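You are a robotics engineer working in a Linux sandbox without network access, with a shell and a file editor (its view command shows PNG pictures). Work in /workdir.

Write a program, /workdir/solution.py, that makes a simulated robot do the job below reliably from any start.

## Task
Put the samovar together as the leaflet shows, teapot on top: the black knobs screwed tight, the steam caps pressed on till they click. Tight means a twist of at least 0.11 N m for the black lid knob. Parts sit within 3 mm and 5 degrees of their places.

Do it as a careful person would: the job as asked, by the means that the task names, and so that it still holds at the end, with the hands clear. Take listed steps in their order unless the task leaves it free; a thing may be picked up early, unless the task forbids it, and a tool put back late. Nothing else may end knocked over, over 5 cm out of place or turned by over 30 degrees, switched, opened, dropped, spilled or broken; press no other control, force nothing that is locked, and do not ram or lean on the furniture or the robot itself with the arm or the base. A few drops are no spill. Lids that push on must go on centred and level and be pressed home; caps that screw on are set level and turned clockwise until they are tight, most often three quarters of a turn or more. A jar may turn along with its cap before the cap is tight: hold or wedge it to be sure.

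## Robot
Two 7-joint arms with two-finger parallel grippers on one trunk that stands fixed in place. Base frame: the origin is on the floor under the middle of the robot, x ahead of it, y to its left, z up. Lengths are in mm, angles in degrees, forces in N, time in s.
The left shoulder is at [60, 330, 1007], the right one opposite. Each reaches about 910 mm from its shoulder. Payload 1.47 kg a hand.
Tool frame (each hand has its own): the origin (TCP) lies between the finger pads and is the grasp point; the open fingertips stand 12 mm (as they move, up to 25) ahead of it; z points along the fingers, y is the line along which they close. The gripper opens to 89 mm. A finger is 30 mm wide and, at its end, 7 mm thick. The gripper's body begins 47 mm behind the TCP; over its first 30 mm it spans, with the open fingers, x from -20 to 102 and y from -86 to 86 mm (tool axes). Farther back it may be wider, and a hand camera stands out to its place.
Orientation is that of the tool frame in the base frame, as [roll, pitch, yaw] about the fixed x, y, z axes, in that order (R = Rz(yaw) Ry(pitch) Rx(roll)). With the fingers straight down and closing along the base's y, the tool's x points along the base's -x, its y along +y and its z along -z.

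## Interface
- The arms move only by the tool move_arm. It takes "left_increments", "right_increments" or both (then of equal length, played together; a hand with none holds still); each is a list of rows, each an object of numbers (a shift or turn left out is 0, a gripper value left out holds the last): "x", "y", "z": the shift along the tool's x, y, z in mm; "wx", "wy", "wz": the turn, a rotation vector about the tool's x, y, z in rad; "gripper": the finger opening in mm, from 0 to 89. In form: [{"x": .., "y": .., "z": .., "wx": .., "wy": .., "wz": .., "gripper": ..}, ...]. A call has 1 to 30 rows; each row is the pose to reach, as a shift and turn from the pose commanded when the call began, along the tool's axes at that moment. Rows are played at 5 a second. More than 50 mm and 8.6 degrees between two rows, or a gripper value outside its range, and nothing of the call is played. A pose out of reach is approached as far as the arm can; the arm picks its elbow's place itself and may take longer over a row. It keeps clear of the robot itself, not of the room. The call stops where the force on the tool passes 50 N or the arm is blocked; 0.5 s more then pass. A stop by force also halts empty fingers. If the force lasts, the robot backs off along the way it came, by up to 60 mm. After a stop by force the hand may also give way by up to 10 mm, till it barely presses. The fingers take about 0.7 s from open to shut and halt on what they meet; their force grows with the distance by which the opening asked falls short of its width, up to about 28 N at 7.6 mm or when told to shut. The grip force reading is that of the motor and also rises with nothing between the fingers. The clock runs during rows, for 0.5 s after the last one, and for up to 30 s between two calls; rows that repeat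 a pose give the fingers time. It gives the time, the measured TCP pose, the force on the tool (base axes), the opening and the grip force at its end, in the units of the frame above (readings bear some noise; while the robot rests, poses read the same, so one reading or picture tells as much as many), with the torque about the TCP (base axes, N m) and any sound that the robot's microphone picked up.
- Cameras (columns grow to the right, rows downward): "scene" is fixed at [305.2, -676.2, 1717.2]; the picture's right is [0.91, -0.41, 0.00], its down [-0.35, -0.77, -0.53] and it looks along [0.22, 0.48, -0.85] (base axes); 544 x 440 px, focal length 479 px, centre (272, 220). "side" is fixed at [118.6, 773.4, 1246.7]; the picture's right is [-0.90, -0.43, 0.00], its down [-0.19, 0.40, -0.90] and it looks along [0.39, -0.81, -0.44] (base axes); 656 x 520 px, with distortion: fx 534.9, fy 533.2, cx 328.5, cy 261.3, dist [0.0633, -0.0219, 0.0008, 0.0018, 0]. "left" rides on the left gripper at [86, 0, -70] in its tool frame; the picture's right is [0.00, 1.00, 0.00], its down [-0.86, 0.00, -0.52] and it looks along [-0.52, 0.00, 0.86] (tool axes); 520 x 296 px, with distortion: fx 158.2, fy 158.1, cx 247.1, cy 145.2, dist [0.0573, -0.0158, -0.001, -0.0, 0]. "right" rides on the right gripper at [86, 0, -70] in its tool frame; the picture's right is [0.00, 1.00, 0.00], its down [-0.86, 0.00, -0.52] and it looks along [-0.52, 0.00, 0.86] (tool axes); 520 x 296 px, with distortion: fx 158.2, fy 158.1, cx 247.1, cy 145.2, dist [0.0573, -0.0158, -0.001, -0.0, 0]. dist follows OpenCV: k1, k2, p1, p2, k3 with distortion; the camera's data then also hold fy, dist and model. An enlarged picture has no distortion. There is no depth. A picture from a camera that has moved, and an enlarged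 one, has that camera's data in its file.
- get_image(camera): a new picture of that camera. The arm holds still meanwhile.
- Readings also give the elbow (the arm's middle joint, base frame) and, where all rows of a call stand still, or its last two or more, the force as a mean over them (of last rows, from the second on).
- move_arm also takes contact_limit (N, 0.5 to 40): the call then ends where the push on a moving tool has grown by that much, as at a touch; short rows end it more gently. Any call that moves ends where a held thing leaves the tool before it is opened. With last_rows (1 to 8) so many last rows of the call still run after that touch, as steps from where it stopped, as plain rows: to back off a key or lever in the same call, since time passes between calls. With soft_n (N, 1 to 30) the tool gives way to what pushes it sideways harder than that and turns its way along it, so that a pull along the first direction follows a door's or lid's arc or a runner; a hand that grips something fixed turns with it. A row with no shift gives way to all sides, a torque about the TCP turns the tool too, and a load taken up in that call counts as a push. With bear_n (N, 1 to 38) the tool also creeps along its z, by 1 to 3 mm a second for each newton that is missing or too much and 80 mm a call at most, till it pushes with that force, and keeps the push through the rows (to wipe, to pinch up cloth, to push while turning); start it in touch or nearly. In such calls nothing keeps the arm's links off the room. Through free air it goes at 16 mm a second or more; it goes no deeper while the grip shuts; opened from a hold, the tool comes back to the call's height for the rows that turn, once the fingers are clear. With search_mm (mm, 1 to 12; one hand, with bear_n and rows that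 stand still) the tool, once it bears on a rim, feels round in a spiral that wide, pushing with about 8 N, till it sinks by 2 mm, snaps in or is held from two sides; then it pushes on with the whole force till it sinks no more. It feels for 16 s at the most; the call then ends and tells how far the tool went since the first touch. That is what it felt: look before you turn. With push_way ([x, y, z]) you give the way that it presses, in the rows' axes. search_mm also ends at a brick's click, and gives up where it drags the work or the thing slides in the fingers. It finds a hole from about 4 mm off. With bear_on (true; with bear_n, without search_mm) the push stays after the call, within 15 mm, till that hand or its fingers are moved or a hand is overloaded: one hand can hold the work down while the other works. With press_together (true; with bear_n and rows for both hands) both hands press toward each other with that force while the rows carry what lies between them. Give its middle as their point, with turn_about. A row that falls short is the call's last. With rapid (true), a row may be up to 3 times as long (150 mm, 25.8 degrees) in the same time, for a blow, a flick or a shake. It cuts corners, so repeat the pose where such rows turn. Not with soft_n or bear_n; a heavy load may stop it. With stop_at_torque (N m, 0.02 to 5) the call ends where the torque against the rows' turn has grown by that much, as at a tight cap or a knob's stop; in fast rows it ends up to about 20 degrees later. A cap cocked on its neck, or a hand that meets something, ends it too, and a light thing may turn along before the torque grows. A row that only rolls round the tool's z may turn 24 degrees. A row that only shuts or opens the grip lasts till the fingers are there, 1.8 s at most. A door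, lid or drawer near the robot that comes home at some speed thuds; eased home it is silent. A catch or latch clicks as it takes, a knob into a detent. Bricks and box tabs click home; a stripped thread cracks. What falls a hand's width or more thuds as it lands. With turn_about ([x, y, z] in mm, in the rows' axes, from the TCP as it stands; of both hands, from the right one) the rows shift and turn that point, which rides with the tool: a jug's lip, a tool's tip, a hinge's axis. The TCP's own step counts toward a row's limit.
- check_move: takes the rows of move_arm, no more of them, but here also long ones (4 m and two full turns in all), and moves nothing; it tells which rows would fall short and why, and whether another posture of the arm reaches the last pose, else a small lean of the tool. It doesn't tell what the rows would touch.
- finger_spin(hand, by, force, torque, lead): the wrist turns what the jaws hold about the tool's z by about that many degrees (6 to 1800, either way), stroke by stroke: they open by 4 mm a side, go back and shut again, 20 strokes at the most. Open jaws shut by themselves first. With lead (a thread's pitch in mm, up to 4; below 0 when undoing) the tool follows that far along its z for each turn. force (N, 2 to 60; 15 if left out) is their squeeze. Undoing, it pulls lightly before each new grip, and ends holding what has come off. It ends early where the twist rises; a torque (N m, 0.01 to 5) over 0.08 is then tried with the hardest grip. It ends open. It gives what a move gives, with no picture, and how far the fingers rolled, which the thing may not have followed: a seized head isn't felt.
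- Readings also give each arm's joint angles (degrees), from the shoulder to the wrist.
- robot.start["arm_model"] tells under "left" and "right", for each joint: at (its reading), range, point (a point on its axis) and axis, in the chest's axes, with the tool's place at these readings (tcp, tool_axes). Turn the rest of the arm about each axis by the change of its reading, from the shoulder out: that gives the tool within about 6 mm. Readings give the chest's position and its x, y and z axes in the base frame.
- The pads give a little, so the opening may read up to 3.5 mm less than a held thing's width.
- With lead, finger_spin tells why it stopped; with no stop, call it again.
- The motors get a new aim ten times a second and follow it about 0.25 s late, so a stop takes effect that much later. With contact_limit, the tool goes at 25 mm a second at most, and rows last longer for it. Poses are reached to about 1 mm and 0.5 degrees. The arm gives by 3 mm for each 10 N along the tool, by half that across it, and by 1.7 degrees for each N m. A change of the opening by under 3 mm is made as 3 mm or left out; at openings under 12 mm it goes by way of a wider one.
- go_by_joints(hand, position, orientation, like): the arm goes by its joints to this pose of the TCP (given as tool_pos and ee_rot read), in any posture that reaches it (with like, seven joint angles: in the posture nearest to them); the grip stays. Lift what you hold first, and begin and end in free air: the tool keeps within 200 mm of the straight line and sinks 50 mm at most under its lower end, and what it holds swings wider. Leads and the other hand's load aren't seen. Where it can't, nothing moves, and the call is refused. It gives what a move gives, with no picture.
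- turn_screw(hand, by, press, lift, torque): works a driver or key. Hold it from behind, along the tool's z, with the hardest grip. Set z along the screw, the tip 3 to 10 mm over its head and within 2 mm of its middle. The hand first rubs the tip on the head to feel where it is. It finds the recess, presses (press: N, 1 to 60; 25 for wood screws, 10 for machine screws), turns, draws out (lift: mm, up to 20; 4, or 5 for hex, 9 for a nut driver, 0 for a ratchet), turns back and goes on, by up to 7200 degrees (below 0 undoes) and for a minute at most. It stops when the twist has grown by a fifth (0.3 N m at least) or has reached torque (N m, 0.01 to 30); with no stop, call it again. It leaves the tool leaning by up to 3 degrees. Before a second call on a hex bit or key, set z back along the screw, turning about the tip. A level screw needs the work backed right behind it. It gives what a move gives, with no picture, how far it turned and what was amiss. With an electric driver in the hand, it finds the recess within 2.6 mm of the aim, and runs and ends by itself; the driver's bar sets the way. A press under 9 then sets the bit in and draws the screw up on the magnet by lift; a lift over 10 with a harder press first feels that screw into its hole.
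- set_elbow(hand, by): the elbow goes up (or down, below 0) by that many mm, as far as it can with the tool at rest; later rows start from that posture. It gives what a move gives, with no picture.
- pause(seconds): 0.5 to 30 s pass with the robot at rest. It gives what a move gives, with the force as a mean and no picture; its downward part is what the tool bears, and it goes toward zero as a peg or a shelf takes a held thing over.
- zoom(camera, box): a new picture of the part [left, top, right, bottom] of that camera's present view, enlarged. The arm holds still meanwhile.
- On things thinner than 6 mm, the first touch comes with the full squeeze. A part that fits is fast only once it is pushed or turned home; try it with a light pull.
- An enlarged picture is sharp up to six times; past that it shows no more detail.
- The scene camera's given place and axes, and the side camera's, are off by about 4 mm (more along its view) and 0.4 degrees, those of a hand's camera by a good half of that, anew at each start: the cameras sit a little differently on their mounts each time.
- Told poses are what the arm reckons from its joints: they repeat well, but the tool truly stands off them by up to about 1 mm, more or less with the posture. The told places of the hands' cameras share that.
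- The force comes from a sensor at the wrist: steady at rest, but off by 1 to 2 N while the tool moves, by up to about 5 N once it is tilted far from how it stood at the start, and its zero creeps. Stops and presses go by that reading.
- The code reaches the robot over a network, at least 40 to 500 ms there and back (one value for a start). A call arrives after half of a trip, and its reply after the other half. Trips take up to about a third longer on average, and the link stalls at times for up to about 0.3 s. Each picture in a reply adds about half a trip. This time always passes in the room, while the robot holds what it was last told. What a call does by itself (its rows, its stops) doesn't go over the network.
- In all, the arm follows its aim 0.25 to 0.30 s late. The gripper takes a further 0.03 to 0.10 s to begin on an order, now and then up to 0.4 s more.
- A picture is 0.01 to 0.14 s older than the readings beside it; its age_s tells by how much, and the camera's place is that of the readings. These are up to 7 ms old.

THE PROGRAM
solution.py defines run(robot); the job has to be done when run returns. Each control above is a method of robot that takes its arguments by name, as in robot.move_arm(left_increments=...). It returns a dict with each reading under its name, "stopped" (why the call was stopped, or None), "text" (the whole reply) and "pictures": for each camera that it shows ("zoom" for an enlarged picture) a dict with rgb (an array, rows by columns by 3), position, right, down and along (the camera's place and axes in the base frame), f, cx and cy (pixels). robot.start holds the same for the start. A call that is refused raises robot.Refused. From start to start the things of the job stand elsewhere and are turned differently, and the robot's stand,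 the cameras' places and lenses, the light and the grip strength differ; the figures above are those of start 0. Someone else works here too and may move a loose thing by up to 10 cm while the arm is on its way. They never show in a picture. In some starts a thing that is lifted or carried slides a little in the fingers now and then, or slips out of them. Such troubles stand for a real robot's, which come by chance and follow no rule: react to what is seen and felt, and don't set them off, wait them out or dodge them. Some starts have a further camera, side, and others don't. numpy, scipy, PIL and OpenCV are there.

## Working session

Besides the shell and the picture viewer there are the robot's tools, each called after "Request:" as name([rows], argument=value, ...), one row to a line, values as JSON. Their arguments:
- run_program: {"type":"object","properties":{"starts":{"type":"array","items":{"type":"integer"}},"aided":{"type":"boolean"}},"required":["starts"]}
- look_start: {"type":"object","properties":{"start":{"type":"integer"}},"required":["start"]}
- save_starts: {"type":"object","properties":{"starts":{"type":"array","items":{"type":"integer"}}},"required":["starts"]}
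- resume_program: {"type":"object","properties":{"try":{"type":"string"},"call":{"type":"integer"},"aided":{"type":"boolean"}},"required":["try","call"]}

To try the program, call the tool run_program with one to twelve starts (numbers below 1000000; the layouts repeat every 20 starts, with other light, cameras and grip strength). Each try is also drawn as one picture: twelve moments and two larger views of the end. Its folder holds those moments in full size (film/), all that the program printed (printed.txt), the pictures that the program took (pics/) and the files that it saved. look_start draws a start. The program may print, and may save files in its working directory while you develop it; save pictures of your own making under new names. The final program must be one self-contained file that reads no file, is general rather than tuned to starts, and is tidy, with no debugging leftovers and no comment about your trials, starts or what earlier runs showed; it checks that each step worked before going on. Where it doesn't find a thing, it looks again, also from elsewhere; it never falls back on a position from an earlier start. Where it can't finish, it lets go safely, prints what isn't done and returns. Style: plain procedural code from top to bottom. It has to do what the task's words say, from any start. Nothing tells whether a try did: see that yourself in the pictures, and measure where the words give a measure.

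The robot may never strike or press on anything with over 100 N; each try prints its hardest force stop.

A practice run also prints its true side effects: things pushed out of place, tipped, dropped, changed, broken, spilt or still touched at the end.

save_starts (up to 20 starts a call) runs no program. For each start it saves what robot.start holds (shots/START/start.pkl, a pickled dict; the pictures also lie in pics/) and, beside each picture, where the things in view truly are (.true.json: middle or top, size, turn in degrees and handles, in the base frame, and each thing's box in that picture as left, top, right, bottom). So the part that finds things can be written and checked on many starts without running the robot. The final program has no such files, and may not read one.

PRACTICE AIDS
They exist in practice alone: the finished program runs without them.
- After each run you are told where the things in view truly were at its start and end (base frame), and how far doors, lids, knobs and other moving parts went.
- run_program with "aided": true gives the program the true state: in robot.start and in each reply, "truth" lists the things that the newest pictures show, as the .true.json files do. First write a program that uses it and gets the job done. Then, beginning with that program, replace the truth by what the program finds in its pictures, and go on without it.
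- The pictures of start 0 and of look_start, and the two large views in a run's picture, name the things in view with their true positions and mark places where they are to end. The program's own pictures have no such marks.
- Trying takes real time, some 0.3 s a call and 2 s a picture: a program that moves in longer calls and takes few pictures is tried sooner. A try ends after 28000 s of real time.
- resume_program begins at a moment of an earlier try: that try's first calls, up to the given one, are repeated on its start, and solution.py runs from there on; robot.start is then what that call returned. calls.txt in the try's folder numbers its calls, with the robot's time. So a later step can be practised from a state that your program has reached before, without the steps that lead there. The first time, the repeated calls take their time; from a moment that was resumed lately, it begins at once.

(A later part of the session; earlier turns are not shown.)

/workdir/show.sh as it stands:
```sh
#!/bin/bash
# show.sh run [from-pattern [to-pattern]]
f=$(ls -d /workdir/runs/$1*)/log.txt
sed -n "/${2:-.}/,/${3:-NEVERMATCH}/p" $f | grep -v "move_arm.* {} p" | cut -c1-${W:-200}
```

```bash
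cd /workdir && cut -c1-200 runs/041_start154/log.txt | head -150
```

```text
    #13 t28 go_by_joints left n0 {'hand': 'left', 'position': [303.7, 621.4, 1100.6], 'orientation': [179.8, 0.09999999999999377, 50.1], 'like': [-5, -25, -40, 115, -15, 88, 15]} p[303.3, 621.7, 1101.
  look_for leaflet 8 False [675.6 -397.5 740.0 | az -2.3 lean 0.0] L0 4s
  look_for boiler 8 False [594.1 -64.7 740.0 | az -177.6 lean 0.0] L0 11s
  fit_mount 7 views share 0.72 [-3.46 -2.29  2.71  0.19 -0.15 -0.46] [594.8 -60.7 740.2 | az -179.3 lean 0.0]
    #38 t91 go_by_joints right n0 {'hand': 'right', 'position': [303.7, -621.1, 1101.2], 'orientation': [-179.9, 0.0, -49.8], 'like': [-5, -25, -40, 115, -15, 88, 15]} p[303.6, -621.3, 1100.9] F[0.0, 
  fit_mount 7 views share 0.68 [-1.03 -2.97 -0.71 -0.04  0.03  0.  ] [594.8 -60.1 740.0 | az 179.8 lean 0.0]
  look_for leaflet 8 False [679.4 -392.1 740.0 | az -1.9 lean 0.0] L0 7s
  look_for lid 8 False [498.5 159.1 740.0 | az 91.0 lean 0.0] L0 9s
  look_for teapot 8 False [414.0 -385.6 740.0 | az 96.4 lean 0.0] L0 4s
  look_for tube 8 False [723.4 -54.4 740.0 | az 4.0 lean 0.0] L0 2s
  look_for crown 8 False [650.9 147.2 740.0 | az -4.0 lean 0.0] L0 2s
  look_for pan 8 False [558.9 -354.0 740.0 | az -171.6 lean 0.0] L0 6s
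  look_for basket 8 False [555.1 405.6 740.0 | az -8.0 lean 0.0] L0 1s
  look_for strainer 8 False [515.5 -445.4 740.0 | az -4.0 lean 0.0] L0 0s
  look_for teapot lid 8 False [625.9 -256.6 740.0 | az 0.0 lean 0.0] L0 1s
  look_for ring 8 False [399.0 -201.0 740.0 | az 8.0 lean 0.0] L0 1s
  look_for plug 8 False [397.2 -85.8 740.0 | az 48.1 lean 0.0] L0 1s
  look_for knob 8 False [354.0 317.6 740.0 | az 4.0 lean 0.0] L0 1s
  look_for knob 8 False [383.3 173.2 740.0 | az 4.0 lean 0.0] L0 1s
  look_for cap 8 False [423.5 349.7 740.0 | az -8.0 lean 0.0] L0 0s
  look_for cap 8 False [619.4 350.0 740.0 | az -8.0 lean 0.0] L0 0s
  look_for lid 2 False [498.9 159.4 740.0 | az 91.6 lean 0.0] L0 1s
  look_for teapot 2 False [413.3 -384.9 740.0 | az 96.4 lean 0.0] L0 3s
  stock3 #64 missing []
  == state 0 at call 64
STEP tube relay  right [719.1 -54.7 881.7 | az 4.0 lean 24.0] [520.6 -257.6 881.7 | az 49.0 lean 24.0] [ 17.  -8. -19. 130. -12.  70. -31.] real 271
  fit4 #68 locate tube share 0.63 d[ 0.05 -2.28 -0.15  0.    0.    0.  ] -> [723.5 -56.7 739.9 | az 4.0 lean 0.0]
    #70 t180 move_arm right n2 {'contact_limit': 3} p[719.1, -57.1, 882.0] F[-0.3, 0.0, -0.2] T[0.01, -0.05, 0.01] o59.9 g0.1  
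  fit5 #73 check_hold tube share 0.73 d[-0.01 -0.33  0.01 -0.06  0.    0.07] -> [723.5 -56.5 784.6 | az 4.1 lean 0.0]
  fit6 #75 check_hold tube share 0.75 d[ 0.    0.13 -0.94  0.12 -0.06 -0.04] -> [522.5 -254.8 784.0 | az 49.1 lean 0.3]
    #77 t190 move_arm right n5 {'contact_limit': 2} p[520.9, -257.5, 882.0] F[-1.0, -0.5, -0.4] T[0.06, -0.15, -0.03] o44.0 g23.1 stopped in row 5 (right hand): touch 
STEP plug final  right [398.7 -87.2 801.4 | az 138.1 lean 8.0] [700.7 -60.4 877.0 | az -0.2 lean 8.0] [  6. -11.  -4. 141.  28.  37. -68.] real 300
  fit7 #82 locate plug share 0.72 d[ 0.34 -0.06  0.05  0.    0.    0.09] -> [397.5 -85.9 740.1 | az 48.1 lean 0.0]
    #84 t203 move_arm right n2 {'contact_limit': 3} p[398.9, -86.9, 801.8] F[-0.1, -0.2, -0.1] T[0.04, -0.01, 0.0] o50.4 g0.0  
  fit8 #87 check_hold plug share 0.85 d[ 0.11  0.04 -0.64  0.28  0.32 -0.44] -> [398.4 -85.6 784.7 | az 47.7 lean 0.3]
  fit9 #90 sight plug share 0.33 d[-1.09 -1.62  0.27  0.    0.    0.  ] -> [701.7 -62.0 835.3 | az 0.0 lean 0.0]
  fit10 #90 sight plug share 0.35 d[ 1.01 -2.37  4.97  0.    0.    0.  ] -> [703.8 -62.8 840.0 | az 0.0 lean 0.0]
  fit11 #91 check_hold plug share 0.75 d[ 0.04  0.04  0.03 -0.02 -0.06 -0.17] -> [702.7 -60.5 854.7 | az -90.4 lean 0.1]
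    #94 t224 move_arm right n5 {'contact_limit': 4} p[702.3, -62.8, 876.9] F[0.0, -0.2, -0.9] T[0.04, -0.02, 0.0] o36.1 g22.3  
  caught plug False pull 0.04 lowered -0.3
  fit12 #97 check_hold plug share 0.80 d[ 0.34 -0.3  -0.99 -0.3  -1.57  0.44] -> [704.0 -63.2 813.6 | az -89.9 lean 1.6]
  fit13 #100 seen_pose plug share 0.19 d[-0.8   1.02  0.29  0.12 -0.24 -0.98] -> [702.9 -61.7 815.9 | az -91.1 lean 0.3]
Trouble with the tap plug: it is not to be seen in its seat
  recover #100
    #101 t231 pause right n0 {'seconds': 1} p[695.7, -62.5, 927.6] F[0.05, -0.1, -0.39] T[0.03, 0.0, 0.0] o42.3 g0.0  
    #102 t232 move_arm right n1 {'contact_limit': 12} p[695.7, -62.5, 927.6] F[0.0, 0.0, -0.3] T[0.0, 0.0, -0.01] o42.3 g0.1  
STEP plug final seated right [398.7 -87.2 801.4 | az 138.1 lean 8.0] [701.7 -62.7 877.0 | az -0.2 lean 8.0] [ -8. -23. -33. 114. -12.  86.  12.] real 360
  fit14 #107 locate plug share 0.16 d[ -8.26 -11.51   8.13  -0.28  -0.28   1.73] -> [695.4 -74.3 823.7 | az -88.4 lean 0.4]
Trouble with the tap plug: it is not where it was
  recover #107
    #108 t250 pause right n0 {'seconds': 1} p[697.6, -62.6, 919.5] F[0.03, -0.07, -0.45] T[0.02, 0.01, 0.01] o51.2 g0.1  
  look_for plug 8 True [704.0 -62.3 740.0 | az 97.0 lean 0.0] L0 4s
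  look_for plug 2 True [703.9 -62.1 740.0 | az 101.8 lean 0.0] L0 1s
  stock16 #136 missing []
Trouble with the tap plug: no hand can take it as it lies and bring it to its place
  recover #136
    #137 t322 pause right n0 {'seconds': 1} p[636.3, -225.6, 905.8] F[-2.13, -0.89, -0.26] T[0.12, -0.23, -0.19] o88.8 g0.1  
  stock17 #156 missing []
Trouble with the tap plug: no hand can take it as it lies and bring it to its place
  recover #156
    #157 t370 pause right n0 {'seconds': 1} p[409.4, -483.3, 1079.7] F[0.46, 0.1, -0.2] T[-0.01, 0.07, -0.01] o88.8 g0.0  
  stock18 #175 missing []
Trouble with the tap plug: no hand can take it as it lies and bring it to its place
  recover #175
    #176 t413 pause right n0 {'seconds': 1} p[409.3, -483.7, 1080.3] F[0.25, -0.06, 0.04] T[0.02, 0.06, 0.01] o88.8 g0.2  
  stock19 #194 missing []
Trouble with the tap plug: no hand can take it as it lies and bring it to its place
  recover #194
    #195 t459 pause right n0 {'seconds': 1} p[409.8, -483.8, 1079.9] F[0.38, -0.02, -0.08] T[0.0, 0.05, -0.01] o88.8 g0.1  
  stock20 #213 missing []
Trouble with the tap plug: no hand can take it as it lies and bring it to its place
    #214 t503 pause right n0 {'seconds': 1} p[409.8, -483.2, 1079.9] F[0.54, -0.24, 0.06] T[0.05, 0.07, 0.0] o88.8 g0.1  
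Not done: tap plug, ash pan, fire tube, charcoal basket, samovar lid, lid knob, lid knob, steam cap, steam cap, teapot crown, teapot, tea strainer, teapot lid
real 688
```

```bash
cd /workdir && cat dev/c_fit.py dev/b_parts.py
```

```text
# ---------------------------------------------------------------- fitting shapes to pictures

def project(view, points):
    """Pixel places (column, row) of points, and their depths."""
    local = place(inverse(view["camera"]), points)
    depth = local[..., 2]
    x, y = local[..., 0] / np.maximum(depth, 1), local[..., 1] / np.maximum(depth, 1)
    if view.get("dist") is not None:
        k1, k2, p1, p2, _ = view["dist"]
        square = np.minimum(x * x + y * y, 4)
        radial = 1 + k1 * square + k2 * square ** 2
        x, y = (x * radial + 2 * p1 * x * y + p2 * (square + 2 * x * x),
                y * radial + p1 * (square + 2 * y * y) + 2 * p2 * x * y)
    return np.stack([view["cx"] + view["f"] * x, view["cy"] + view.get("fy", view["f"]) * y], -1) - 0.5, depth


def in_picture(view, pixels, margin=0):
    rows, columns = view["rgb"].shape[:2]
    return ((pixels >= margin) & (pixels <= np.array([columns, rows]) - 1 - margin)).all(-1)


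def sample(image, pixels):
    flat = pixels.reshape(-1, 2).astype(np.float32)
    flat = np.vstack([flat, np.zeros((-len(flat) % 512, 2), np.float32)]).reshape(-1, 512, 2)
    values = cv2.remap(image, flat, None, cv2.INTER_LINEAR)
    return values.reshape(-1, *image.shape[2:])[:pixels[..., 0].size].reshape(pixels.shape[:-1] + image.shape[2:])


def slopes(view):
    """The picture's colour slopes along its columns and rows, in units of its grain."""
    if "slopes" not in view:
        image = cv2.GaussianBlur(np.sqrt(view["rgb"].astype(np.float32) + 8), (0, 0), 1.0)
        both = cv2.Sobel(image, cv2.CV_32F, 1, 0), cv2.Sobel(image, cv2.CV_32F, 0, 1)
        grain = max(float(np.percentile(np.linalg.norm(both[0], axis=2), 40)), 0.12)
        view["slopes"] = both[0] / grain, both[1] / grain
    return view["slopes"]


def edge_strength(view, pixels, normals):
    """How clearly (0 to 1) an edge with the given normal runs through each pixel."""
    by_column, by_row = (sample(image, pixels) for image in slopes(view))
    across = np.linalg.norm(by_column * normals[..., :1] + by_row * normals[..., 1:], axis=-1)
    along = np.linalg.norm(by_row * normals[..., :1] - by_column * normals[..., 1:], axis=-1)
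    return np.maximum(across - along, 0)


def edges_in_view(view, solids, pose, screens=(), spacing=5.0):
    """The visible edge points of solids at a pose (own frame), with their pixels and picture normals."""
    back = inverse(pose)
    eye = place(back, view["camera"][:3, 3])
    middle = solids[0]["at"][:3, 3] + [0, 0, bounds(solids[0])[1][2]]
    points, ways = visible_edges(solids, eye, spacing * length(eye - middle) / view["f"], posed(screens, back))
    pixels, depth = project(view, place(pose, points))
    way = project(view, place(pose, points + 0.2 * ways))[0] - pixels
    size = np.linalg.norm(way, axis=1)
    keep = (depth > 20) & (size > 0.04 * view["f"] / np.maximum(depth, 20)) & in_picture(view, pixels, 3)
    return points[keep], pixels[keep], (way[:, ::-1] * [1, -1])[keep] / size[keep, None]


def match_edges(view, pixels, normals, reach):
    """For each expected edge pixel, the offset along its normal of the edge in the picture, and a weight."""
    offsets = np.arange(-reach, reach + 0.25, 0.5)
    spots = pixels[:, None] + offsets[:, None] * normals[:, None]
    along = normals[:, None, ::-1] * [1, -1]
    strength = sum(edge_strength(view, spots + step * along, normals[:, None]) for step in (-1.5, 0, 1.5)) / 3
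    middle = strength[:, 1:-1]
    peaks = (middle >= strength[:, :-2]) & (middle > strength[:, 2:])
    merit = peaks * middle / (middle + 4) * np.exp(-(offsets[1:-1] / reach) ** 2)
    best, each = merit.argmax(1) + 1, np.arange(len(pixels))
    before, top, after = strength[each, best - 1], strength[each, best], strength[each, best + 1]
    fine = (0.25 * (before - after) / np.minimum(before - 2 * top + after, -1e-6)).clip(-0.25, 0.25)
    return offsets[best] + fine, (merit.max(1) > 0) * top ** 2 / (top ** 2 + 9)


def best_slide(view, pixels, normals, reach):
    """The slide in the picture, up to reach pixels, that lays the expected edges on real ones; and its merit."""
    if "edge maps" not in view:
        rows, columns = view["rgb"].shape[:2]
        grid = np.stack(np.meshgrid(np.arange(columns), np.arange(rows)), -1)
        maps = [edge_strength(view, grid, np.array([np.cos(angle), np.sin(angle)], np.float32))
                for angle in np.arange(8) * np.pi / 8]
        view["edge maps"] = [cv2.GaussianBlur(each ** 2 / (each ** 2 + 16), (0, 0), 1.2) for each in maps]
    reach = int(reach) + 1
    maps = [np.pad(each, reach) for each in view["edge maps"]]
    kinds = np.round(np.arctan2(normals[:, 1], normals[:, 0]) / (np.pi / 8)).astype(int) % 8
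    total = np.zeros((2 * reach + 1, 2 * reach + 1), np.float32)
    for kind, (column, row) in zip(kinds, np.round(pixels).astype(int)):
        total += maps[kind][row:row + 2 * reach + 1, column:column + 2 * reach + 1]
    row, column = np.unravel_index(total.argmax(), total.shape)
    return np.array([column, row]) - reach, total.max() / max(len(pixels), 30)


def adjust(views, solids, poses_of, freedom, screens=(), first=0.0):
    """Find the values for which poses_of(values), one pose of the solids for each view, lays them on their
    edges. freedom: how far from zero each value is likely to be. Gives the values and the share of edges found."""
    freedom = np.array(freedom, float)
    nudges = np.diag(freedom)[freedom > 0]
    scaled, share = (first / freedom.clip(1e-9))[freedom > 0], 0.0
    for reach in (7, 5, 3.5, 2.5, 2.5):
        poses = poses_of(scaled @ nudges)
        nudged = [poses_of(scaled @ nudges + 0.01 * nudge) for nudge in nudges]
        effects, offsets, weights = [], [], []
        for index, view in enumerate(views):
            points, pixels, normals = edges_in_view(view, solids, poses[index], screens)
            if len(points) < 12:
                continue
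            offset, weight = match_edges(view, pixels, normals, reach)
            slides = np.array([project(view, place(each[index], points))[0] - pixels for each in nudged])
            effects.append((slides * normals).sum(2).T * 100)
            offsets.append(offset)
            weights.append(weight)
        if not effects:
            return scaled @ nudges, 0.0
        effect, offset, weight = np.vstack(effects), np.concatenate(offsets), np.concatenate(weights)
        step = np.zeros(len(nudges))
        for _ in range(6):
            trust = weight / (1 + ((offset - effect @ step) / (0.3 * reach)) ** 2) ** 2 / 4
            step = np.linalg.solve(effect.T @ (effect * trust[:, None]) + np.eye(len(step)),
                                   effect.T @ (offset * trust) - scaled)
        scaled = scaled + step
        share = float((weight * (abs(offset - effect @ step) < 1.3)).mean())
    return scaled @ nudges, share


def fit(view, solids, pose, freedom, screens=(), search=0.0, about=None):
    """Lay solids on their edges in a picture. freedom: how far the pose may be off along and about the axes of
    the frame about; search: how far (mm) to look round first. Gives the pose and the share of edges found."""
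    about = shift(*pose[:3, 3]) if about is None else about
    first = np.zeros(6)

    def varied(step):
        return about @ moved(np.eye(4), first + step) @ inverse(about) @ pose

    if search:
        points, pixels, normals = edges_in_view(view, solids, pose, screens)
        if len(points) < 12:
            return pose, 0.0
        middle = place(pose, points.mean(0))
        pixel, depth = project(view, middle)
        slide = best_slide(view, pixels, normals, search * view["f"] / depth)[0]
        effect = (project(view, middle + (about[:3, :3] * freedom[:3]).T * 0.01)[0] - pixel).T * 100
        first[:3] = np.linalg.solve(effect.T @ effect + np.eye(3) * 0.1, effect.T @ slide) * freedom[:3]
    step, share = adjust([view], solids, lambda values: [varied(values)], freedom, screens)
    return varied(step), share


def best_fit(view, solids, poses, *arguments):
    """The best of the fits from several first guesses."""
    return max((fit(view, solids, pose, *arguments) for pose in poses), key=lambda result: result[1])


def fit_spin(view, solids, pose, screens, angles):
    """The first of the solids is round and fits however it is turned: go by the others, which stand out from it.
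    Gives the pose, or None where they cannot be made out at about any of the angles."""
    poses, cover = [pose @ turn(z=angle) for angle in angles], screens + posed(solids[:1], pose)
    found, share = best_fit(view, solids[1:], poses, (0, 0, 0, 0, 0, 2), cover, 0, pose)
    return found if share > 0.45 else None


def true_spin(view, name, pose, screens):
    """Make sure of how the lid or the teapot is turned."""
    for angles in ([0], range(0, 360 // SYMMETRY[name], 4)) if name in ("lid", "teapot") else ():
        found = fit_spin(view, SHAPES[name], pose, screens, angles)
        if found is not None:
            return found
    return pose


def fit_mount(views, boiler):
    """From views of the boiler from several sides: how the camera really sits on its mount, and the boiler."""
    def poses_of(values):
        mount, pose = moved(np.eye(4), values[:6]), moved(boiler, np.r_[values[6:9], 0, 0, values[9]])
        return [view["camera"] @ inverse(view["camera"] @ mount) @ shift(*slack) @ pose
                for view, slack in zip(views, values[10:].reshape(-1, 3))]

    def misses(scaled):
        pixels = [project(view, place(pose, marks))[0] - project(view, place(seen, marks))[0]
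                  for view, pose, seen in zip(views, poses_of(np.r_[scaled * freedom[:10], no_slack]), found)]
        return np.r_[np.ravel(pixels) / 2, scaled]

    marks, no_slack = [(0, 0, 175), (-110, 0, 100), (0, 0, 100)], np.zeros(3 * len(views))
    freedom = np.r_[2.5, 2.5, 5, [0.25] * 3, 20, 20, 0.7, 3, no_slack + 0.3]
    share, values = 0.0, np.zeros(len(freedom))
    for angle in (0, 0, -4, 4):
        found = [fit(view, BOILER, pose @ turn(z=angle), (5, 5, 5, 0, 0, 1), search=12)[0]
                 for view, pose in zip(views, poses_of(values))]
        rough = np.r_[least_squares(misses, np.zeros(10), loss="soft_l1").x * freedom[:10], no_slack]
        fine, fine_share = adjust(views, BOILER, poses_of, freedom, first=rough)
        if fine_share > share:
            values, share = fine, fine_share
    return moved(np.eye(4), values[:6]), moved(boiler, np.r_[values[6:9], 0, 0, values[9]]), share


# ---------------------------------------------------------------- the parts; z = 0 is where each stands

ALONG_X = turn(y=90)
UPRIGHT_XZ = turn(x=90)

TAP_AT = shift(-107.9, 0, 0)
STUDS = [shift(0, 48, 0), shift(0, -48, 0)]
VENTS = [shift(48, 0, 0), shift(-48, 0, 0)]

BOILER = [
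    lathe("brass", [(0, 36.5), (42, 36.5), (29, 45.5), (29, 58.5), (48, 65), (62.5, 79), (71.3, 99), (72, 120),
                    (70.5, 145), (63.8, 171), (65, 172), (65, 175), (61.3, 175), (60.4, 172), (67, 145), (67, 99),
                    (62, 85), (48, 73), (35, 70), (24.5, 70), (24.5, 100), (28.5, 109.7), (25.9, 109.7), (22.4, 103),
                    (22.4, 70), (0, 70)]),
    lathe("brass", [(0, 67.5), (8, 67.5), (11.9, 71.4), (11.9, 99.4), (8.9, 99.4), (7.3, 97.8), (7.3, 75.2),
                    (0, 75.2)], TAP_AT),
    *rods("brass", [(-74, 0, 85.5), (-97, 0, 85.5)], 6.9),
    *rods("brass", [(-119, 0, 85.5), (-133, 0, 84.5), (-138.6, 0, 78.3), (-141, 0, 61)], 4.9),
    block("brass", (-54.3, 54.3), (-54.3, 54.3), (32.6, 36.5)),
    block("brass", (-54.3, 54.3), (-54.3, 54.3), (9.5, 12.6)),
    block("brass", (-52.8, -25.9), (-52.8, 52.8), (12.6, 32.6)),
    block("brass", (25.9, 52.8), (-52.8, 52.8), (12.6, 32.6)),
    *[item for x in (44, -44) for y in (44, -44) for item in rods("brass", [(x, y, 0), (x, y, 9.5)], 7)],
    *[item for side in (90, -90) for item in rods("brown", [(-21, side, 149), (21, side, 149)], 7)],
]

SHAPES = {
    "boiler": BOILER,
    "plug": [lathe("brass", [(0, 0), (5.6, 0), (6.9, 1.3), (6.9, 24), (11, 24), (11, 26.8), (5, 29), (0, 29)]),
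             prism("black", [(-4.5, 28.6), (4.5, 28.6), (16.6, 37.6), (18, 49.8), (9, 57.8), (-9, 57.8), (-18, 49.8),
                             (-16.6, 37.6)], -4.9, 4.9, UPRIGHT_XZ)],
    "pan": [block("black", (-63.8, 18.4), (-25.3, 25.3), (0, 2.1)),
            block("black", (-63.8, 18.4), (-25.3, -23.4), (2.1, 18.2)),
            block("black", (-63.8, 18.4), (23.4, 25.3), (2.1, 18.2)),
            block("black", (-63.8, -61.5), (-23.4, 23.4), (2.1, 18.2)),
            block("brass", (18.4, 21.3), (-29.8, 29.8), (0, 18.7)),
            *rods("brass", [(21.3, 0, 9.6), (43.4, 0, 9.6)], 3.7),
            lathe("black", [(0, 43.4), (5.8, 43.4), (8.2, 46.6), (8.2, 61.4), (5.6, 64.3), (0, 64.3)],
                  shift(z=9.6) @ ALONG_X)],
    "tube": [lathe("copper", [(20.6, 0), (21.85, 0), (21.85, 145), (20.6, 145)])],
    "basket": [lathe("black", [(0, 0), (15.8, 0), (18.6, 3), (18.6, 100.2), (21.4, 100.2), (21.4, 112.1),
                               (16.8, 112.1), (16.8, 3), (0, 3)])],
    "lid": [lathe("brass", [(55, 0), (57.4, 0), (57.4, 7), (65.9, 7), (65.9, 9), (48, 10.5), (26.9, 11), (25.9, 30),
                            (22.3, 30), (22.3, 8.3), (55, 7)]),
            *[lathe("steel", [(0, 10), (3, 10), (3, 19.8), (1.9, 21.2), (0, 21.2)], at) for at in STUDS],
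            *[lathe("brass", [(0, 10), (4, 10), (4, 17.9), (2.9, 19.1), (0, 19.1)], at) for at in VENTS]],
    "knob": [lathe("black", [(0, 0), (6.9, 0), (6.9, 10.8), (11.5, 13.8), (11.5, 23.8), (8, 26.8), (0, 26.8)])],
    "cap": [lathe("copper", [(0, 0), (8, 0), (8, 11.7), (3.7, 14.8), (0, 14.8)])],
    "crown": [lathe("brass", [(22.3, 0), (25.9, 0), (25.9, 28), (35.7, 35.6), (42.5, 49.9), (38.9, 49.9),
                              (30.9, 40.9), (30.9, 36), (22.3, 36)])],
    "teapot": [lathe("green", [(0, 0), (28.8, 0), (28.8, 6.2), (37.6, 14.2), (41.2, 24), (41.1, 33), (37, 43.8),
                               (27.5, 52.9), (27.5, 62.9), (25.2, 62.9), (25.2, 49), (0, 49)]),
               *rods("green", [(42, 0, 25), (54.2, 0, 32.7)], 6),
               *rods("green", [(54.2, 0, 32.7), (58.6, 0, 47.1)], 4.9),
               *rods("green", [(58.6, 0, 47.1), (67.6, 0, 57)], 3.7),
               *rods("green", [(-36, 0, 45.6), (-55.9, 0, 49.7), (-63.5, 0, 45.2), (-65.5, 0, 37), (-63.7, 0, 29.6),
                               (-58.6, 0, 25.9), (-43, 0, 22)], 3.8)],
    "strainer": [lathe("steel", [(0, 0), (19, 0), (23.2, 4.9), (23.2, 33.9), (26.45, 33.9), (26.45, 43.9),
                                 (21.8, 43.9), (21, 5), (0, 2)])],
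    "teapot lid": [lathe("green", [(0, 0), (19.2, 0), (20.5, 6.8), (26.4, 6.8), (26.4, 8.8), (18, 11), (5.1, 13.5),
                                   (0, 13.5)]),
                   lathe("black", [(0, 13.5), (5.1, 13.5), (7.95, 17.7), (7.95, 26.7), (5, 29.7), (0, 29.7)])],
    "ring": [lathe("brown", [(7, 0), (21, 0), (21, 16), (7, 16)])],
    "leaflet": [prism("paper", [(0, 0), (190, 0), (185, 265)], -210, 210, UPRIGHT_XZ)],
}

CLOUDS = {name: surface(solids, 12 if name == "leaflet" else 5) for name, solids in SHAPES.items()}
HEIGHTS = {name: cloud[:, 2].max() for name, cloud in CLOUDS.items()}

# A thing looks the same after 1 / symmetry of a turn.
ROUND = 24
SYMMETRY = dict.fromkeys(SHAPES, ROUND) | {"boiler": 1, "pan": 1, "teapot": 1, "leaflet": 1, "plug": 2, "lid": 2}
```

```bash
cd /workdir && cat dev/e_find.py
```

```text
# ---------------------------------------------------------------- finding things by their colours

HIDDEN, BLUE, SHADE, DARK, LIGHT, YELLOW, RED, BROWN, GREEN = range(9)
# How much a pixel of each of these kinds speaks for a material.
EVIDENCE = {
    "brass": (0, -1, -0.2, -0.1, 0.0, 1.0, -0.2, -0.2, -0.3),
    "copper": (0, -1, 0.1, 0.0, -0.3, -0.5, 1.0, 0.4, -1.0),
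    "brown": (0, -1, 0.0, 0.1, -0.2, -1.0, 0.2, 1.0, -1.0),
    "black": (0, -1, 0.5, 1.0, 0.2, -0.5, -1.0, -0.4, -0.5),
    "steel": (0, -0.5, 0.1, 0.3, 1.0, -0.5, -1.0, -0.5, -0.7),
    "green": (0, -1, 0.0, 0.0, 0.2, -0.7, -1.0, -1.0, 1.0),
    "paper": (0, -4, -2.0, 0.5, 1.0, 0.3, 0.3, 0.3, 0.3),
}
WEIGHTS = np.array(list(EVIDENCE.values()), np.float32)
SIZES = {name: float(np.prod(np.ptp(cloud, axis=0)) ** (1 / 3)) for name, cloud in CLOUDS.items()}


def skin(solids, spacing):
    """Points all over the solids, each with the number of its material."""
    points = [surface([item], spacing) for item in solids]
    return np.vstack(points), np.repeat([list(EVIDENCE).index(item["colour"]) for item in solids],
                                        [len(each) for each in points])


SKINS = {name: skin(solids, SIZES[name] / 16) for name, solids in SHAPES.items()}


def tints(view):
    """Each pixel's brightness, redness and greenness, on a scale of ratios."""
    logs = np.log(cv2.GaussianBlur(view["rgb"].astype(np.float32), (0, 0), 0.8) + 6)
    return logs @ np.array([[1 / 3, 1, -0.5], [1 / 3, 0, 1], [1 / 3, -1, -0.5]], np.float32)


def table_grid(low, high, spacing):
    steps = [np.arange(start, end, spacing) for start, end in zip(low, high)]
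    return np.stack(np.meshgrid(*steps, [cell.table]), -1)[:, :, 0]


def table_tint(views):
    """The tint of the blue table top in a camera's pictures."""
    grid, seen = table_grid((200, -600), (850, 600), 8).reshape(-1, 3), []
    for view in views:
        pixels, depth = project(view, grid)
        seen.append(sample(tints(view), pixels[in_picture(view, pixels) & (depth > 50)]))
    seen = np.vstack(seen)
    seen = seen[seen[:, 0] > np.percentile(seen[:, 0], 20)]
    bluest = np.median(seen[seen[:, 1] < np.percentile(seen[:, 1], 40)], axis=0)
    return np.median(seen[(abs(seen - bluest) < (0.4, 0.12, 0.05)).all(1)], axis=0)


def pixel_kinds(view):
    if "kinds" not in view:
        bright, red, green = np.moveaxis(tints(view) - view["arm"].tint, -1, 0)
        plain = (abs(red) < 0.17) & (abs(green) < 0.055)
        tests = [plain & (bright > -0.45), plain, (green > 0.055) & (red < 0.3),
                 (red > 0.45) & (green > 0.045) | (red > 0.3) & (green > 0.09), (red > 0.75) & (green <= 0.045),
                 (red > 0.25) & (green < -0.04), bright < -0.35]
        view["kinds"] = np.select(tests, [BLUE, SHADE, GREEN, YELLOW, RED, BROWN, DARK], LIGHT).astype(np.uint8)
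    return view["kinds"]


def measure_table(views):
    """Note where the table top is: where its outline takes in the most of its blue and the least of all else.
    The window behind it is of a like blue, but brighter."""
    grid = table_grid((-100, -1000), (1300, 1000), 5)
    seen, blue = np.zeros((2, *grid.shape[:2]), bool)
    for view in views:
        pixels, depth = project(view, grid)
        inside = in_picture(view, pixels) & (depth > 50)
        like = (pixel_kinds(view) == BLUE) & (tints(view)[..., 0] < view["arm"].tint[0] + 0.4)
        seen, blue = seen | inside, blue | inside & (sample(np.float32(like), pixels) > 0.5)
    merit = ndimage.uniform_filter(blue - 0.25 * seen, TABLE_SIZE[::-1] // 5, mode="constant")
    cell.top = grid.reshape(-1, 3)[merit.argmax(), :2] + np.outer([-0.5, 0.5], TABLE_SIZE - 12)


def rays(view, pixels, height):
    """Where the rays through pixels meet a level."""
    local = np.concatenate([(pixels + 0.5 - (view["cx"], view["cy"])) / view["f"], np.ones_like(pixels[..., :1])], -1)
    ways, eye = local @ view["camera"][:3, :3].T, view["camera"][:3, 3]
    return eye + ways * (height - eye[2]) / np.minimum(ways[..., 2:], -1e-3)


def unexplained(view, known):
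    """The kinds of the pixels that show the table, or something on it that is not among the known things."""
    rows, columns = view["rgb"].shape[:2]
    spots = rays(view, np.stack(np.meshgrid(np.arange(columns), np.arange(rows)), -1), cell.table)[..., :2]
    covered = np.uint8(((spots < cell.top[0] + 4) | (spots > cell.top[1] - 4)).any(-1))
    for item in view["hand"] + [item for thing in known for item in posed(SHAPES[thing.name], thing.pose)]:
        pixels, depth = project(view, surface([item], 15))
        if (depth > 15).any():
            hull = cv2.convexHull(np.int32(pixels[depth > 15].clip(-5000, 5000)))
            cv2.fillConvexPoly(covered, hull, 1)
            cv2.polylines(covered, [hull], True, 1, 6)
    return pixel_kinds(view) * (1 - covered)


def agreement(scenes, name, pose, shifts):
    """For each shift of a thing, how much its pixels speak for it, and how many of them tell anything."""
    points, materials = place(pose, SKINS[name][0]), SKINS[name][1]
    total, count = np.zeros(len(shifts)), np.zeros(len(shifts))
    for view, kinds in scenes:
        pixels, depth = project(view, points)
        if not in_picture(view, pixels).any() or depth.min() < 20:
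            continue
        order = np.argsort(depth)
        cells = np.floor(pixels[order] * depth.mean() / view["f"] * 10 / SIZES[name]) @ (1, 4096)
        _, first, members = np.unique(cells, return_index=True, return_counts=True)
        front = order[first[members > 1]]
        spots, depth = project(view, points[front] + shifts[:, None])
        columns, rows = np.moveaxis(np.round(spots).astype(int).clip(0, np.array(kinds.shape[::-1]) - 1), -1, 0)
        seen = kinds[rows, columns] * in_picture(view, spots)
        if "depths" in view:
            seen *= depth < view["depths"][rows, columns] + 5
        total += WEIGHTS[materials[front], seen].sum(1)
        count += (seen != HIDDEN).sum(1)
    return total, count


def likely_spots(scenes, name, height):
    """Places at a height over which a thing's colours show, the clearest first."""
    weights, found = WEIGHTS[np.unique(SKINS[name][1])].max(0).clip(-0.3), []
    for view, kinds in scenes:
        width = int(0.7 * SIZES[name] * view["f"] / (view["camera"][2, 3] - cell.table)) | 1
        image = cv2.blur(cv2.blur(weights[kinds], (width, width)), (width // 2 | 1, width // 2 | 1))
        peaks = np.argwhere((image == ndimage.maximum_filter(image, 2 * width)) & (image > 0.12))
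        found += [(image[row, column], rays(view, np.array([column, row]), height)) for row, column in peaks]
    spots = []
    for _, spot in sorted(found, key=lambda item: -item[0]):
        if from_edge(spot) > 0 and all(length(spot - other) > 0.4 * SIZES[name] for other in spots):
            spots.append(spot)
    return spots[:7]


def resting(name, pose):
    """The pose raised or lowered until the thing touches the table."""
    return raised(pose, cell.table - place(pose, CLOUDS[name])[:, 2].min())


def aloft(name, pose):
    return pose[2, 3] > resting(name, pose)[2, 3] + 6


def rests(name):
    """The ways in which a thing can lie on a table, upright first. The tube is the same either way up."""
    cloud = CLOUDS[name] - CLOUDS[name].mean(0)
    azimuths = range(0, 360, 15) if SYMMETRY[name] < ROUND else [0]
    tilts = range(0, 91 if name == "tube" else 181, 2)
    poses = [[turn(y=tilt) @ turn(z=azimuth) for azimuth in azimuths] for tilt in tilts]
    heights = np.array([[-(cloud @ pose[2, :3]).min() for pose in row] for row in poses])
    found = [np.eye(4)]
    for row, column in np.argwhere(heights <= ndimage.minimum_filter(heights, (9, 5), mode=("nearest", "wrap"))):
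        if all(poses[row][column][2] @ (other @ turn(z=360 / SYMMETRY[name] * half))[2] < 0.97
               for other in found for half in (0, 1)):
            found.append(poses[row][column])
    return found


def shift_grid(reach, count=9, level=True):
    steps = np.linspace(-reach, reach, count)
    return np.stack(np.meshgrid(steps, steps, [0.0] if level else steps), -1).reshape(-1, 3)


def best_placing(scenes, name, poses, shifts):
    """Of the poses, each with each of the shifts, the one that the colours speak for most, after its score."""
    scores = np.array([agreement(scenes, name, pose, shifts)[0] for pose in poses])
    which, where = np.unravel_index(scores.argmax(), scores.shape)
    return scores.max(), shift(*shifts[where]) @ poses[which]


def steel_round(views, pose):
    """For every 2 degrees of the lid's turn, how much steel shows where its studs would be. Glare tells nothing."""
    stud = surface(SHAPES["lid"][1:2], 2)
    spots = np.array([place(pose @ turn(z=angle), stud[stud[:, 2] > 13]) for angle in range(0, 360, 2)])
    steel = np.zeros(len(spots))
    for view in views:
        pixels = project(view, spots)[0]
        seen, red = in_picture(view, pixels, 2), sample(tints(view)[..., 1], pixels)
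        if seen.mean() > 0.5:
            paler = np.percentile(red[seen], 70) - red
            steel += (seen & (sample(view["rgb"], pixels).max(-1) < 245) & (paler > 0.5) & (paler < 1.2)).mean(1)
    return steel.reshape(2, -1).sum(0)


def stud_turn(views, pose):
    return pose @ turn(z=2 * steel_round(views, pose).argmax())


def lay_on_edges(views, name, pose, slack, known):
    """Fit a thing that rests on the table to its edges in some views. Gives its pose and the share of edges found."""
    middle = place(pose, CLOUDS[name].mean(0))
    views = [view for view in views if in_picture(view, project(view, place(pose, CLOUDS[name]))[0]).mean() > 0.3]
    cover = [item for thing in known for item in posed(SHAPES[thing.name], thing.pose)]
    upright = lean(pose) < 5
    freedom = (slack, slack, 0 if upright and SYMMETRY[name] == ROUND else 6, 0 if upright else 3)
    level = np.cross(UP, pose[:3, 2]) / max(length(pose[:2, 2]), 1e-6)

    def varied(values):
        return resting(name, shift(*middle + (*values[:2], 0)) @ turn(z=values[2]) @ turn(*level * values[3])
                       @ shift(*-middle) @ pose)

    values, share = adjust(views, SHAPES[name], lambda values: [varied(values)] * len(views), freedom, cover)
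    return varied(values), share


def distinct(name, options, count):
    """Of (score, pose) pairs so many of the best poses, none much like another."""
    axes, kept = slice(2, 3) if SYMMETRY[name] == ROUND or name == "lid" else slice(0, 3), []
    for _, pose in sorted(options, key=lambda option: -option[0]):
        if len(kept) < count and all(length(pose[:3, 3] - other[:3, 3]) > SIZES[name] / 3
                                     or abs(pose - other)[:3, axes].max() > 0.3 for other in kept):
            kept.append(pose)
    return kept


def guesses(scenes, name, fallen):
    """Poses of a thing on the table that the colours speak for."""
    size, centre, options = SIZES[name], CLOUDS[name].mean(0), []
    for spot in likely_spots(scenes, name, cell.table + min(HEIGHTS[name], size) / 2):
        near = [(view, kinds) for view, kinds in scenes if in_picture(view, project(view, spot)[0], -size / 2)]
        for rest in rests(name) if fallen else [np.eye(4)]:
            angles = range(0, 360 // SYMMETRY[name] if lean(rest) % 180 < 1 else 360, 15)
            angles = range(-20, 21, 10) if name == "leaflet" else angles
            for first in range(0, len(angles), 6):
                poses = [resting(name, shift(*spot) @ turn(z=angle) @ rest @ shift(*-centre))
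                         for angle in angles[first:first + 6]]
                pose = best_placing(near, name, poses, shift_grid(0.6 * size))[1]
                for reach in (0.15 * size, 8) if size > 100 else (0.12 * size,):
                    poses = [swung(pose, place(pose, centre), angle) for angle in (0, -4, 4, -8, 8)]
                    score, pose = best_placing(near, name, poses, shift_grid(reach))
                options.append((score, pose))
    return distinct(name, options, 12 if fallen else 4)


def scenes_of(views, known):
    return [(view, unexplained(view, known)) for view in views]


def judge(scenes, name, pose, slack, known):
    """Fit a thing to some scenes. Gives its pose, and how well edges and colours bear it out: 0 if they do not."""
    pose, share = lay_on_edges([view for view, _ in scenes], name, pose, slack, known)
    total, count = agreement(scenes, name, pose, np.zeros((1, 3)))
    colour = total[0] / (count[0] + 15)
    return pose, (colour + share) * (colour > 0.15 and share > 0.35)


def find(name, views, known, fallen, hints):
    """A thing's pose on the table, among what the known things leave unexplained in the views; or None."""
    def best_of(poses):
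        return max((judge(scenes, name, pose, SIZES[name] / 8, known) for pose in poses), key=lambda each: each[1])

    scenes = scenes_of(views, known)
    poses = hints + guesses(scenes, name, fallen)
    if not poses:
        return None
    pose, merit = best_of(poses)
    if SIZES[name] > 100:
        pose, merit = best_of([pose @ shift(y=offset) for offset in (0, -8, 8, -16, 16)]
                              + [swung(pose, place(pose, CLOUDS[name].mean(0)), angle) for angle in (-4, 4)])
    if name == "teapot":
        pose, merit = best_of([pose, resting(name, pose @ turn(z=180))])
    if not merit:
        return None
    return stud_turn(views, pose) if name == "lid" else pose


# ---------------------------------------------------------------- finding what has fallen onto the samovar

def scene_aloft(view, name, solids, known):
    """A view with the depths of the solids, and the kinds of its pixels but for where those look like the part."""
    points, materials = skin(solids, 1.5)
    pixels, depth = project(view, points)
    seen, codes = in_picture(view, pixels), np.full(view["rgb"].shape[:2], 16 * 2000 - 1)
    columns, rows = np.round(pixels[seen]).astype(int).T
    np.minimum.at(codes, (rows, columns), 16 * depth[seen].astype(int) + materials[seen])
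    depths, nearest = np.divmod(ndimage.minimum_filter(codes, 5), 16)
    kinds = np.where(pixel_kinds(view) >= YELLOW, pixel_kinds(view), unexplained(view, known))
    misleading = [*np.unique(SKINS[name][1]), list(EVIDENCE).index("brown")]
    return dict(view, depths=depths), kinds * ~np.isin(nearest, misleading)


def leanings(steepest, spacing):
    """Turns that tip the upright over to all sides, up to an angle."""
    return [turn(z=heading) @ turn(y=tilt) @ turn(z=-heading) for tilt in range(0, steepest + 1, spacing)
            for heading in np.linspace(0, 360, int(360 / spacing * np.sin(np.radians(tilt))) + 1, endpoint=False)]


def guesses_aloft(scenes, name, middle):
    """Poses of a part near a point, in any attitude, that the colours speak for."""
    size, centred = SIZES[name], shift(*-CLOUDS[name].mean(0))
    spots = middle + shift_grid(110, min(int(600 / size), 24), False)
    scores = np.max([agreement(scenes, name, shift(*middle) @ tilt @ centred, spots - middle)[0]
                     for tilt in leanings(90, 90)], axis=0)
    attitudes = [tilt @ turn(z=spin) @ centred for tilt in leanings(90 if name == "tube" else 180, 20)
                 for spin in range(0, 360 // SYMMETRY[name], 30 if name != "lid" else 180)]
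    options = []
    for _ in range(2):
        spot = spots[scores.argmax()]
        scores[np.linalg.norm(spots - spot, axis=1) < size] = -np.inf
        options += [best_placing(scenes, name, [shift(*spot) @ attitude], shift_grid(size / 3, 5, False))
                    for attitude in attitudes]
    return [best_placing(scenes, name, [pose], shift_grid(size / 8, 5, False))[1]
            for pose in distinct(name, options, 12)]


def guesses_near(views, name, goal, cover):
    """Poses of a part that is on its way into its seat, straight or askew, that the edges speak for."""
    options = []
    for distance, tilt in product(np.linspace(0, goal.entry, int(goal.entry / 12) + 2), leanings(24, 12)):
        pose = shift(*goal.mouth) @ tilt @ shift(*goal.way * distance - goal.mouth) @ goal.pose
        effects, slides, merit = [], [], 0.0
        for view in views:
            _, pixels, normals = edges_in_view(view, SHAPES[name], pose, cover)
            pixel, depth = project(view, goal.mouth)
            slide, more = best_slide(view, pixels, normals, 9 * view["f"] / depth)
            effects.append((project(view, goal.mouth + np.eye(3))[0] - pixel).T)
            slides.append(slide)
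            merit += more
        step = np.linalg.lstsq(np.vstack(effects), np.concatenate(slides), rcond=0.1)[0]
        options.append((merit, shift(*step) @ pose))
    return [goal.pose] + [pose for _, pose in sorted(options, key=lambda option: -option[0])[:8]]


def judge_aloft(scenes, name, pose, cover):
    """Fit a part to some scenes, free to move every way. Gives its pose and how well they bear it out, or 0."""
    views, centre = [view for view, _ in scenes], shift(*CLOUDS[name].mean(0))
    freedom = (4, 4, 4, 6, 6, 0 if SYMMETRY[name] == ROUND else 6)
    for _ in range(2):
        values, share = adjust(views, SHAPES[name], lambda values: [
            pose @ centre @ moved(np.eye(4), values) @ inverse(centre)] * len(views), freedom, cover)
        pose = pose @ centre @ moved(np.eye(4), values) @ inverse(centre)
    total, count = agreement(scenes, name, pose, np.zeros((1, 3)))
    colour = total[0] / (count[0] + 15)
    return pose, (colour + share) * (colour > -0.1 and share > 0.5)


def find_aloft(name, views, goal, known):
    """A part's pose on or in the samovar, or None."""
    solids = [item for thing in known if thing.fitted for item in posed(SHAPES[thing.name], thing.pose)]
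    scenes = [scene_aloft(view, name, solids, [thing for thing in known if not thing.fitted]) for view in views]
    poses = guesses_aloft(scenes, name, np.r_[cell.boiler.pose[:2, 3], max(goal.mouth[2], cell.table + 170)])
    poses += guesses_near(views, name, goal, solids)
    pose, merit = max((judge_aloft(scenes, name, pose, solids) for pose in poses), key=lambda each: each[1])
    return true_spin(views[0], name, pose, solids) if merit else None
```

```bash
cd /workdir && W=250 ./show.sh 041_start147 | sed -n '52,90p'
```

```text
  fit17 #124 sight pan share 0.81 d[-0.33 -0.6   0.56  0.    0.   -0.03] -> [444.5 -63.3 762.7 | az -0.0 lean 0.0]
  fit18 #125 check_hold pan share 0.83 d[-0.03 -0.1   0.02 -0.05  0.01 -0.06] -> [444.4 -143.0 753.3 | az -89.9 lean 0.2]
    #128 t282 move_arm right n11 {'contact_limit': 4} p[445.0, -109.1, 781.7] F[0.4, -1.0, -0.6] T[-0.06, 0.04, 0.05] o16.8 g28.0 stopped in row 11 (right hand): touch 
  caught pan False pull -0.54 lowered 0.0
  fit19 #132 sight pan share 0.68 d[ 0.31 -0.06  0.65  0.    0.    0.4 ] -> [444.9 -63.3 762.8 | az 0.4 lean 0.0]
  fit20 #133 seen_pose pan share 0.73 d[ 0.19  0.2  -0.74 -0.04  0.09 -0.25] -> [444.9 -44.5 752.6 | az -89.8 lean 0.1]
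  fit21 #136 seen_pose pan share 0.82 d[ 0.35 -0.44 -0.87 -0.64  0.02 -0.61] -> [445.1 -45.1 752.5 | az -90.1 lean 0.6]
  == state 2 at call 136
STEP tube final  left [628.6 64.5 877.8 | az 8.0 lean 0.0] [444.4 -10.3 947.8 | az 0.5 lean 0.0] [ 57. -70. -48. 108. -54. 120.  52.] real 443
    #139 t298 go_by_joints right n0 {'hand': 'right', 'position': [304.9, -620.6, 1100.8], 'orientation': [179.8, 0.1000000000000065, -50.09999999999999], 'like': [-5, -25, -40, 115, -15, 88, 15]} p[304.6, -620.4, 1100.6] F[0.0, -0.2, 0.4] T[0.03, 0.
  fit22 #143 locate tube share 0.85 d[ 0.11 -0.63 -0.36  0.    0.    0.  ] -> [628.7 63.9 739.8 | az 8.0 lean 0.0]
    #145 t310 move_arm left n2 {'contact_limit': 3} p[629.0, 63.7, 877.1] F[0.4, 0.1, 0.1] T[-0.02, 0.05, 0.0] o60.0 g0.1  
  fit23 #148 check_hold tube share 0.86 d[-0.57  0.16 -0.34  0.12  0.01  0.  ] -> [627.5 64.2 784.8 | az 7.9 lean 0.2]
Trouble with the fire tube: the left hand fell short
  recover #149
    #150 t317 pause left n0 {'seconds': 1} p[621.4, 61.8, 1072.8] F[0.26, -0.06, -1.73] T[0.01, 0.02, 0.0] o44.0 g28.0  
    #151 t318 move_arm left n2 {'contact_limit': 12} p[621.0, 64.0, 1077.1] F[0.4, 0.1, -1.5] T[-0.02, 0.06, -0.01] o44.0 g27.6  {'left hand out of reach, approached as far as the arm can': 'row 1 (row 1: joint 1 at its end (1 is at the shoulder); sh
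  fit24 #153 check_hold tube share 0.87 d[-0.03  0.08 -0.03  0.03  0.01  0.  ] -> [629.0 64.5 784.4 | az 8.0 lean 0.1]
    #155 t324 move_arm left n5 {'contact_limit': 2} p[629.8, 64.7, 877.3] F[0.3, 0.2, -1.6] T[-0.03, 0.04, 0.0] o44.0 g28.2 stopped in row 5 (left hand): touch 
  stock25 #176 missing []
STEP tube final  left [629.3 64.7 877.8 | az 8.1 lean 0.0] [444.4 -10.3 947.8 | az 30.5 lean 0.0] [ 48. -61. -52. 109. -47. 111.  46.] real 526
  fit26 #181 locate tube share 0.84 d[ 0.36 -0.16 -0.27  0.    0.    0.  ] -> [629.7 64.5 739.9 | az 8.1 lean 0.0]
    #183 t384 move_arm left n2 {'contact_limit': 3} p[629.9, 64.3, 877.4] F[0.0, 0.2, -0.1] T[-0.05, 0.0, -0.01] o60.0 g0.1  
  fit27 #186 check_hold tube share 0.87 d[-0.54 -0.3  -0.59 -0.12 -0.07  0.  ] -> [628.6 63.6 784.2 | az 8.0 lean 0.1]
Trouble with the fire tube: the left hand fell short
  recover #187
    #188 t391 pause left n0 {'seconds': 1} p[621.8, 61.8, 1073.0] F[0.2, -0.05, -1.82] T[0.01, 0.04, 0.0] o44.0 g27.7  
    #189 t392 move_arm left n2 {'contact_limit': 12} p[621.6, 62.8, 1076.7] F[-0.1, 0.0, -1.7] T[-0.02, -0.02, -0.01] o44.0 g27.4  {'left hand out of reach, approached as far as the arm can': 'row 1 (row 1: joint 1 at its end (1 is at the shoulder); 
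  fit28 #191 check_hold tube share 0.86 d[ 0.04  0.03 -0.02  0.02 -0.02  0.  ] -> [628.5 64.8 784.1 | az 7.9 lean 0.0]
    #193 t397 move_arm left n5 {'contact_limit': 2} p[630.5, 64.7, 877.6] F[0.2, 0.2, -1.6] T[-0.03, 0.03, 0.01] o44.0 g28.2 stopped in row 5 (left hand): touch 
  stock29 #214 missing []
STEP tube final  left [629.5 64.8 877.8 | az 8.4 lean 0.0] [444.4 -10.3 947.8 | az 60.5 lean 0.0] [ 48. -60. -52. 109. -46. 110.  45.] real 623
  fit30 #218 locate tube share 0.80 d[ 0.09 -0.24 -0.21  0.    0.    0.  ] -> [629.6 64.6 739.9 | az 8.4 lean 0.0]
    #220 t456 move_arm left n2 {'contact_limit': 3} p[629.6, 64.5, 877.8] F[0.1, -0.1, 0.1] T[-0.01, 0.01, 0.01] o60.0 g0.0  
  fit31 #223 check_hold tube share 0.86 d[-0.3   0.3  -0.3   0.18 -0.01  0.  ] -> [629.8 65.0 784.3 | az 8.4 lean 0.2]
Trouble with the fire tube: the left hand fell short
  recover #224
    #225 t463 pause left n0 {'seconds': 1} p[621.0, 60.2, 1072.8] F[0.16, -0.17, -1.75] T[-0.01, 0.01, 0.01] o44.0 g27.8  
    #226 t464 move_arm left n2 {'contact_limit': 12} p[620.7, 61.2, 1074.8] F[0.1, 0.1, -1.8] T[-0.03, 0.0, 0.01] o44.0 g27.7  {'left hand out of reach, approached as far as the arm can': 'row 1 (row 1: joint 1 at its end (1 is at the shoulder); shor
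```

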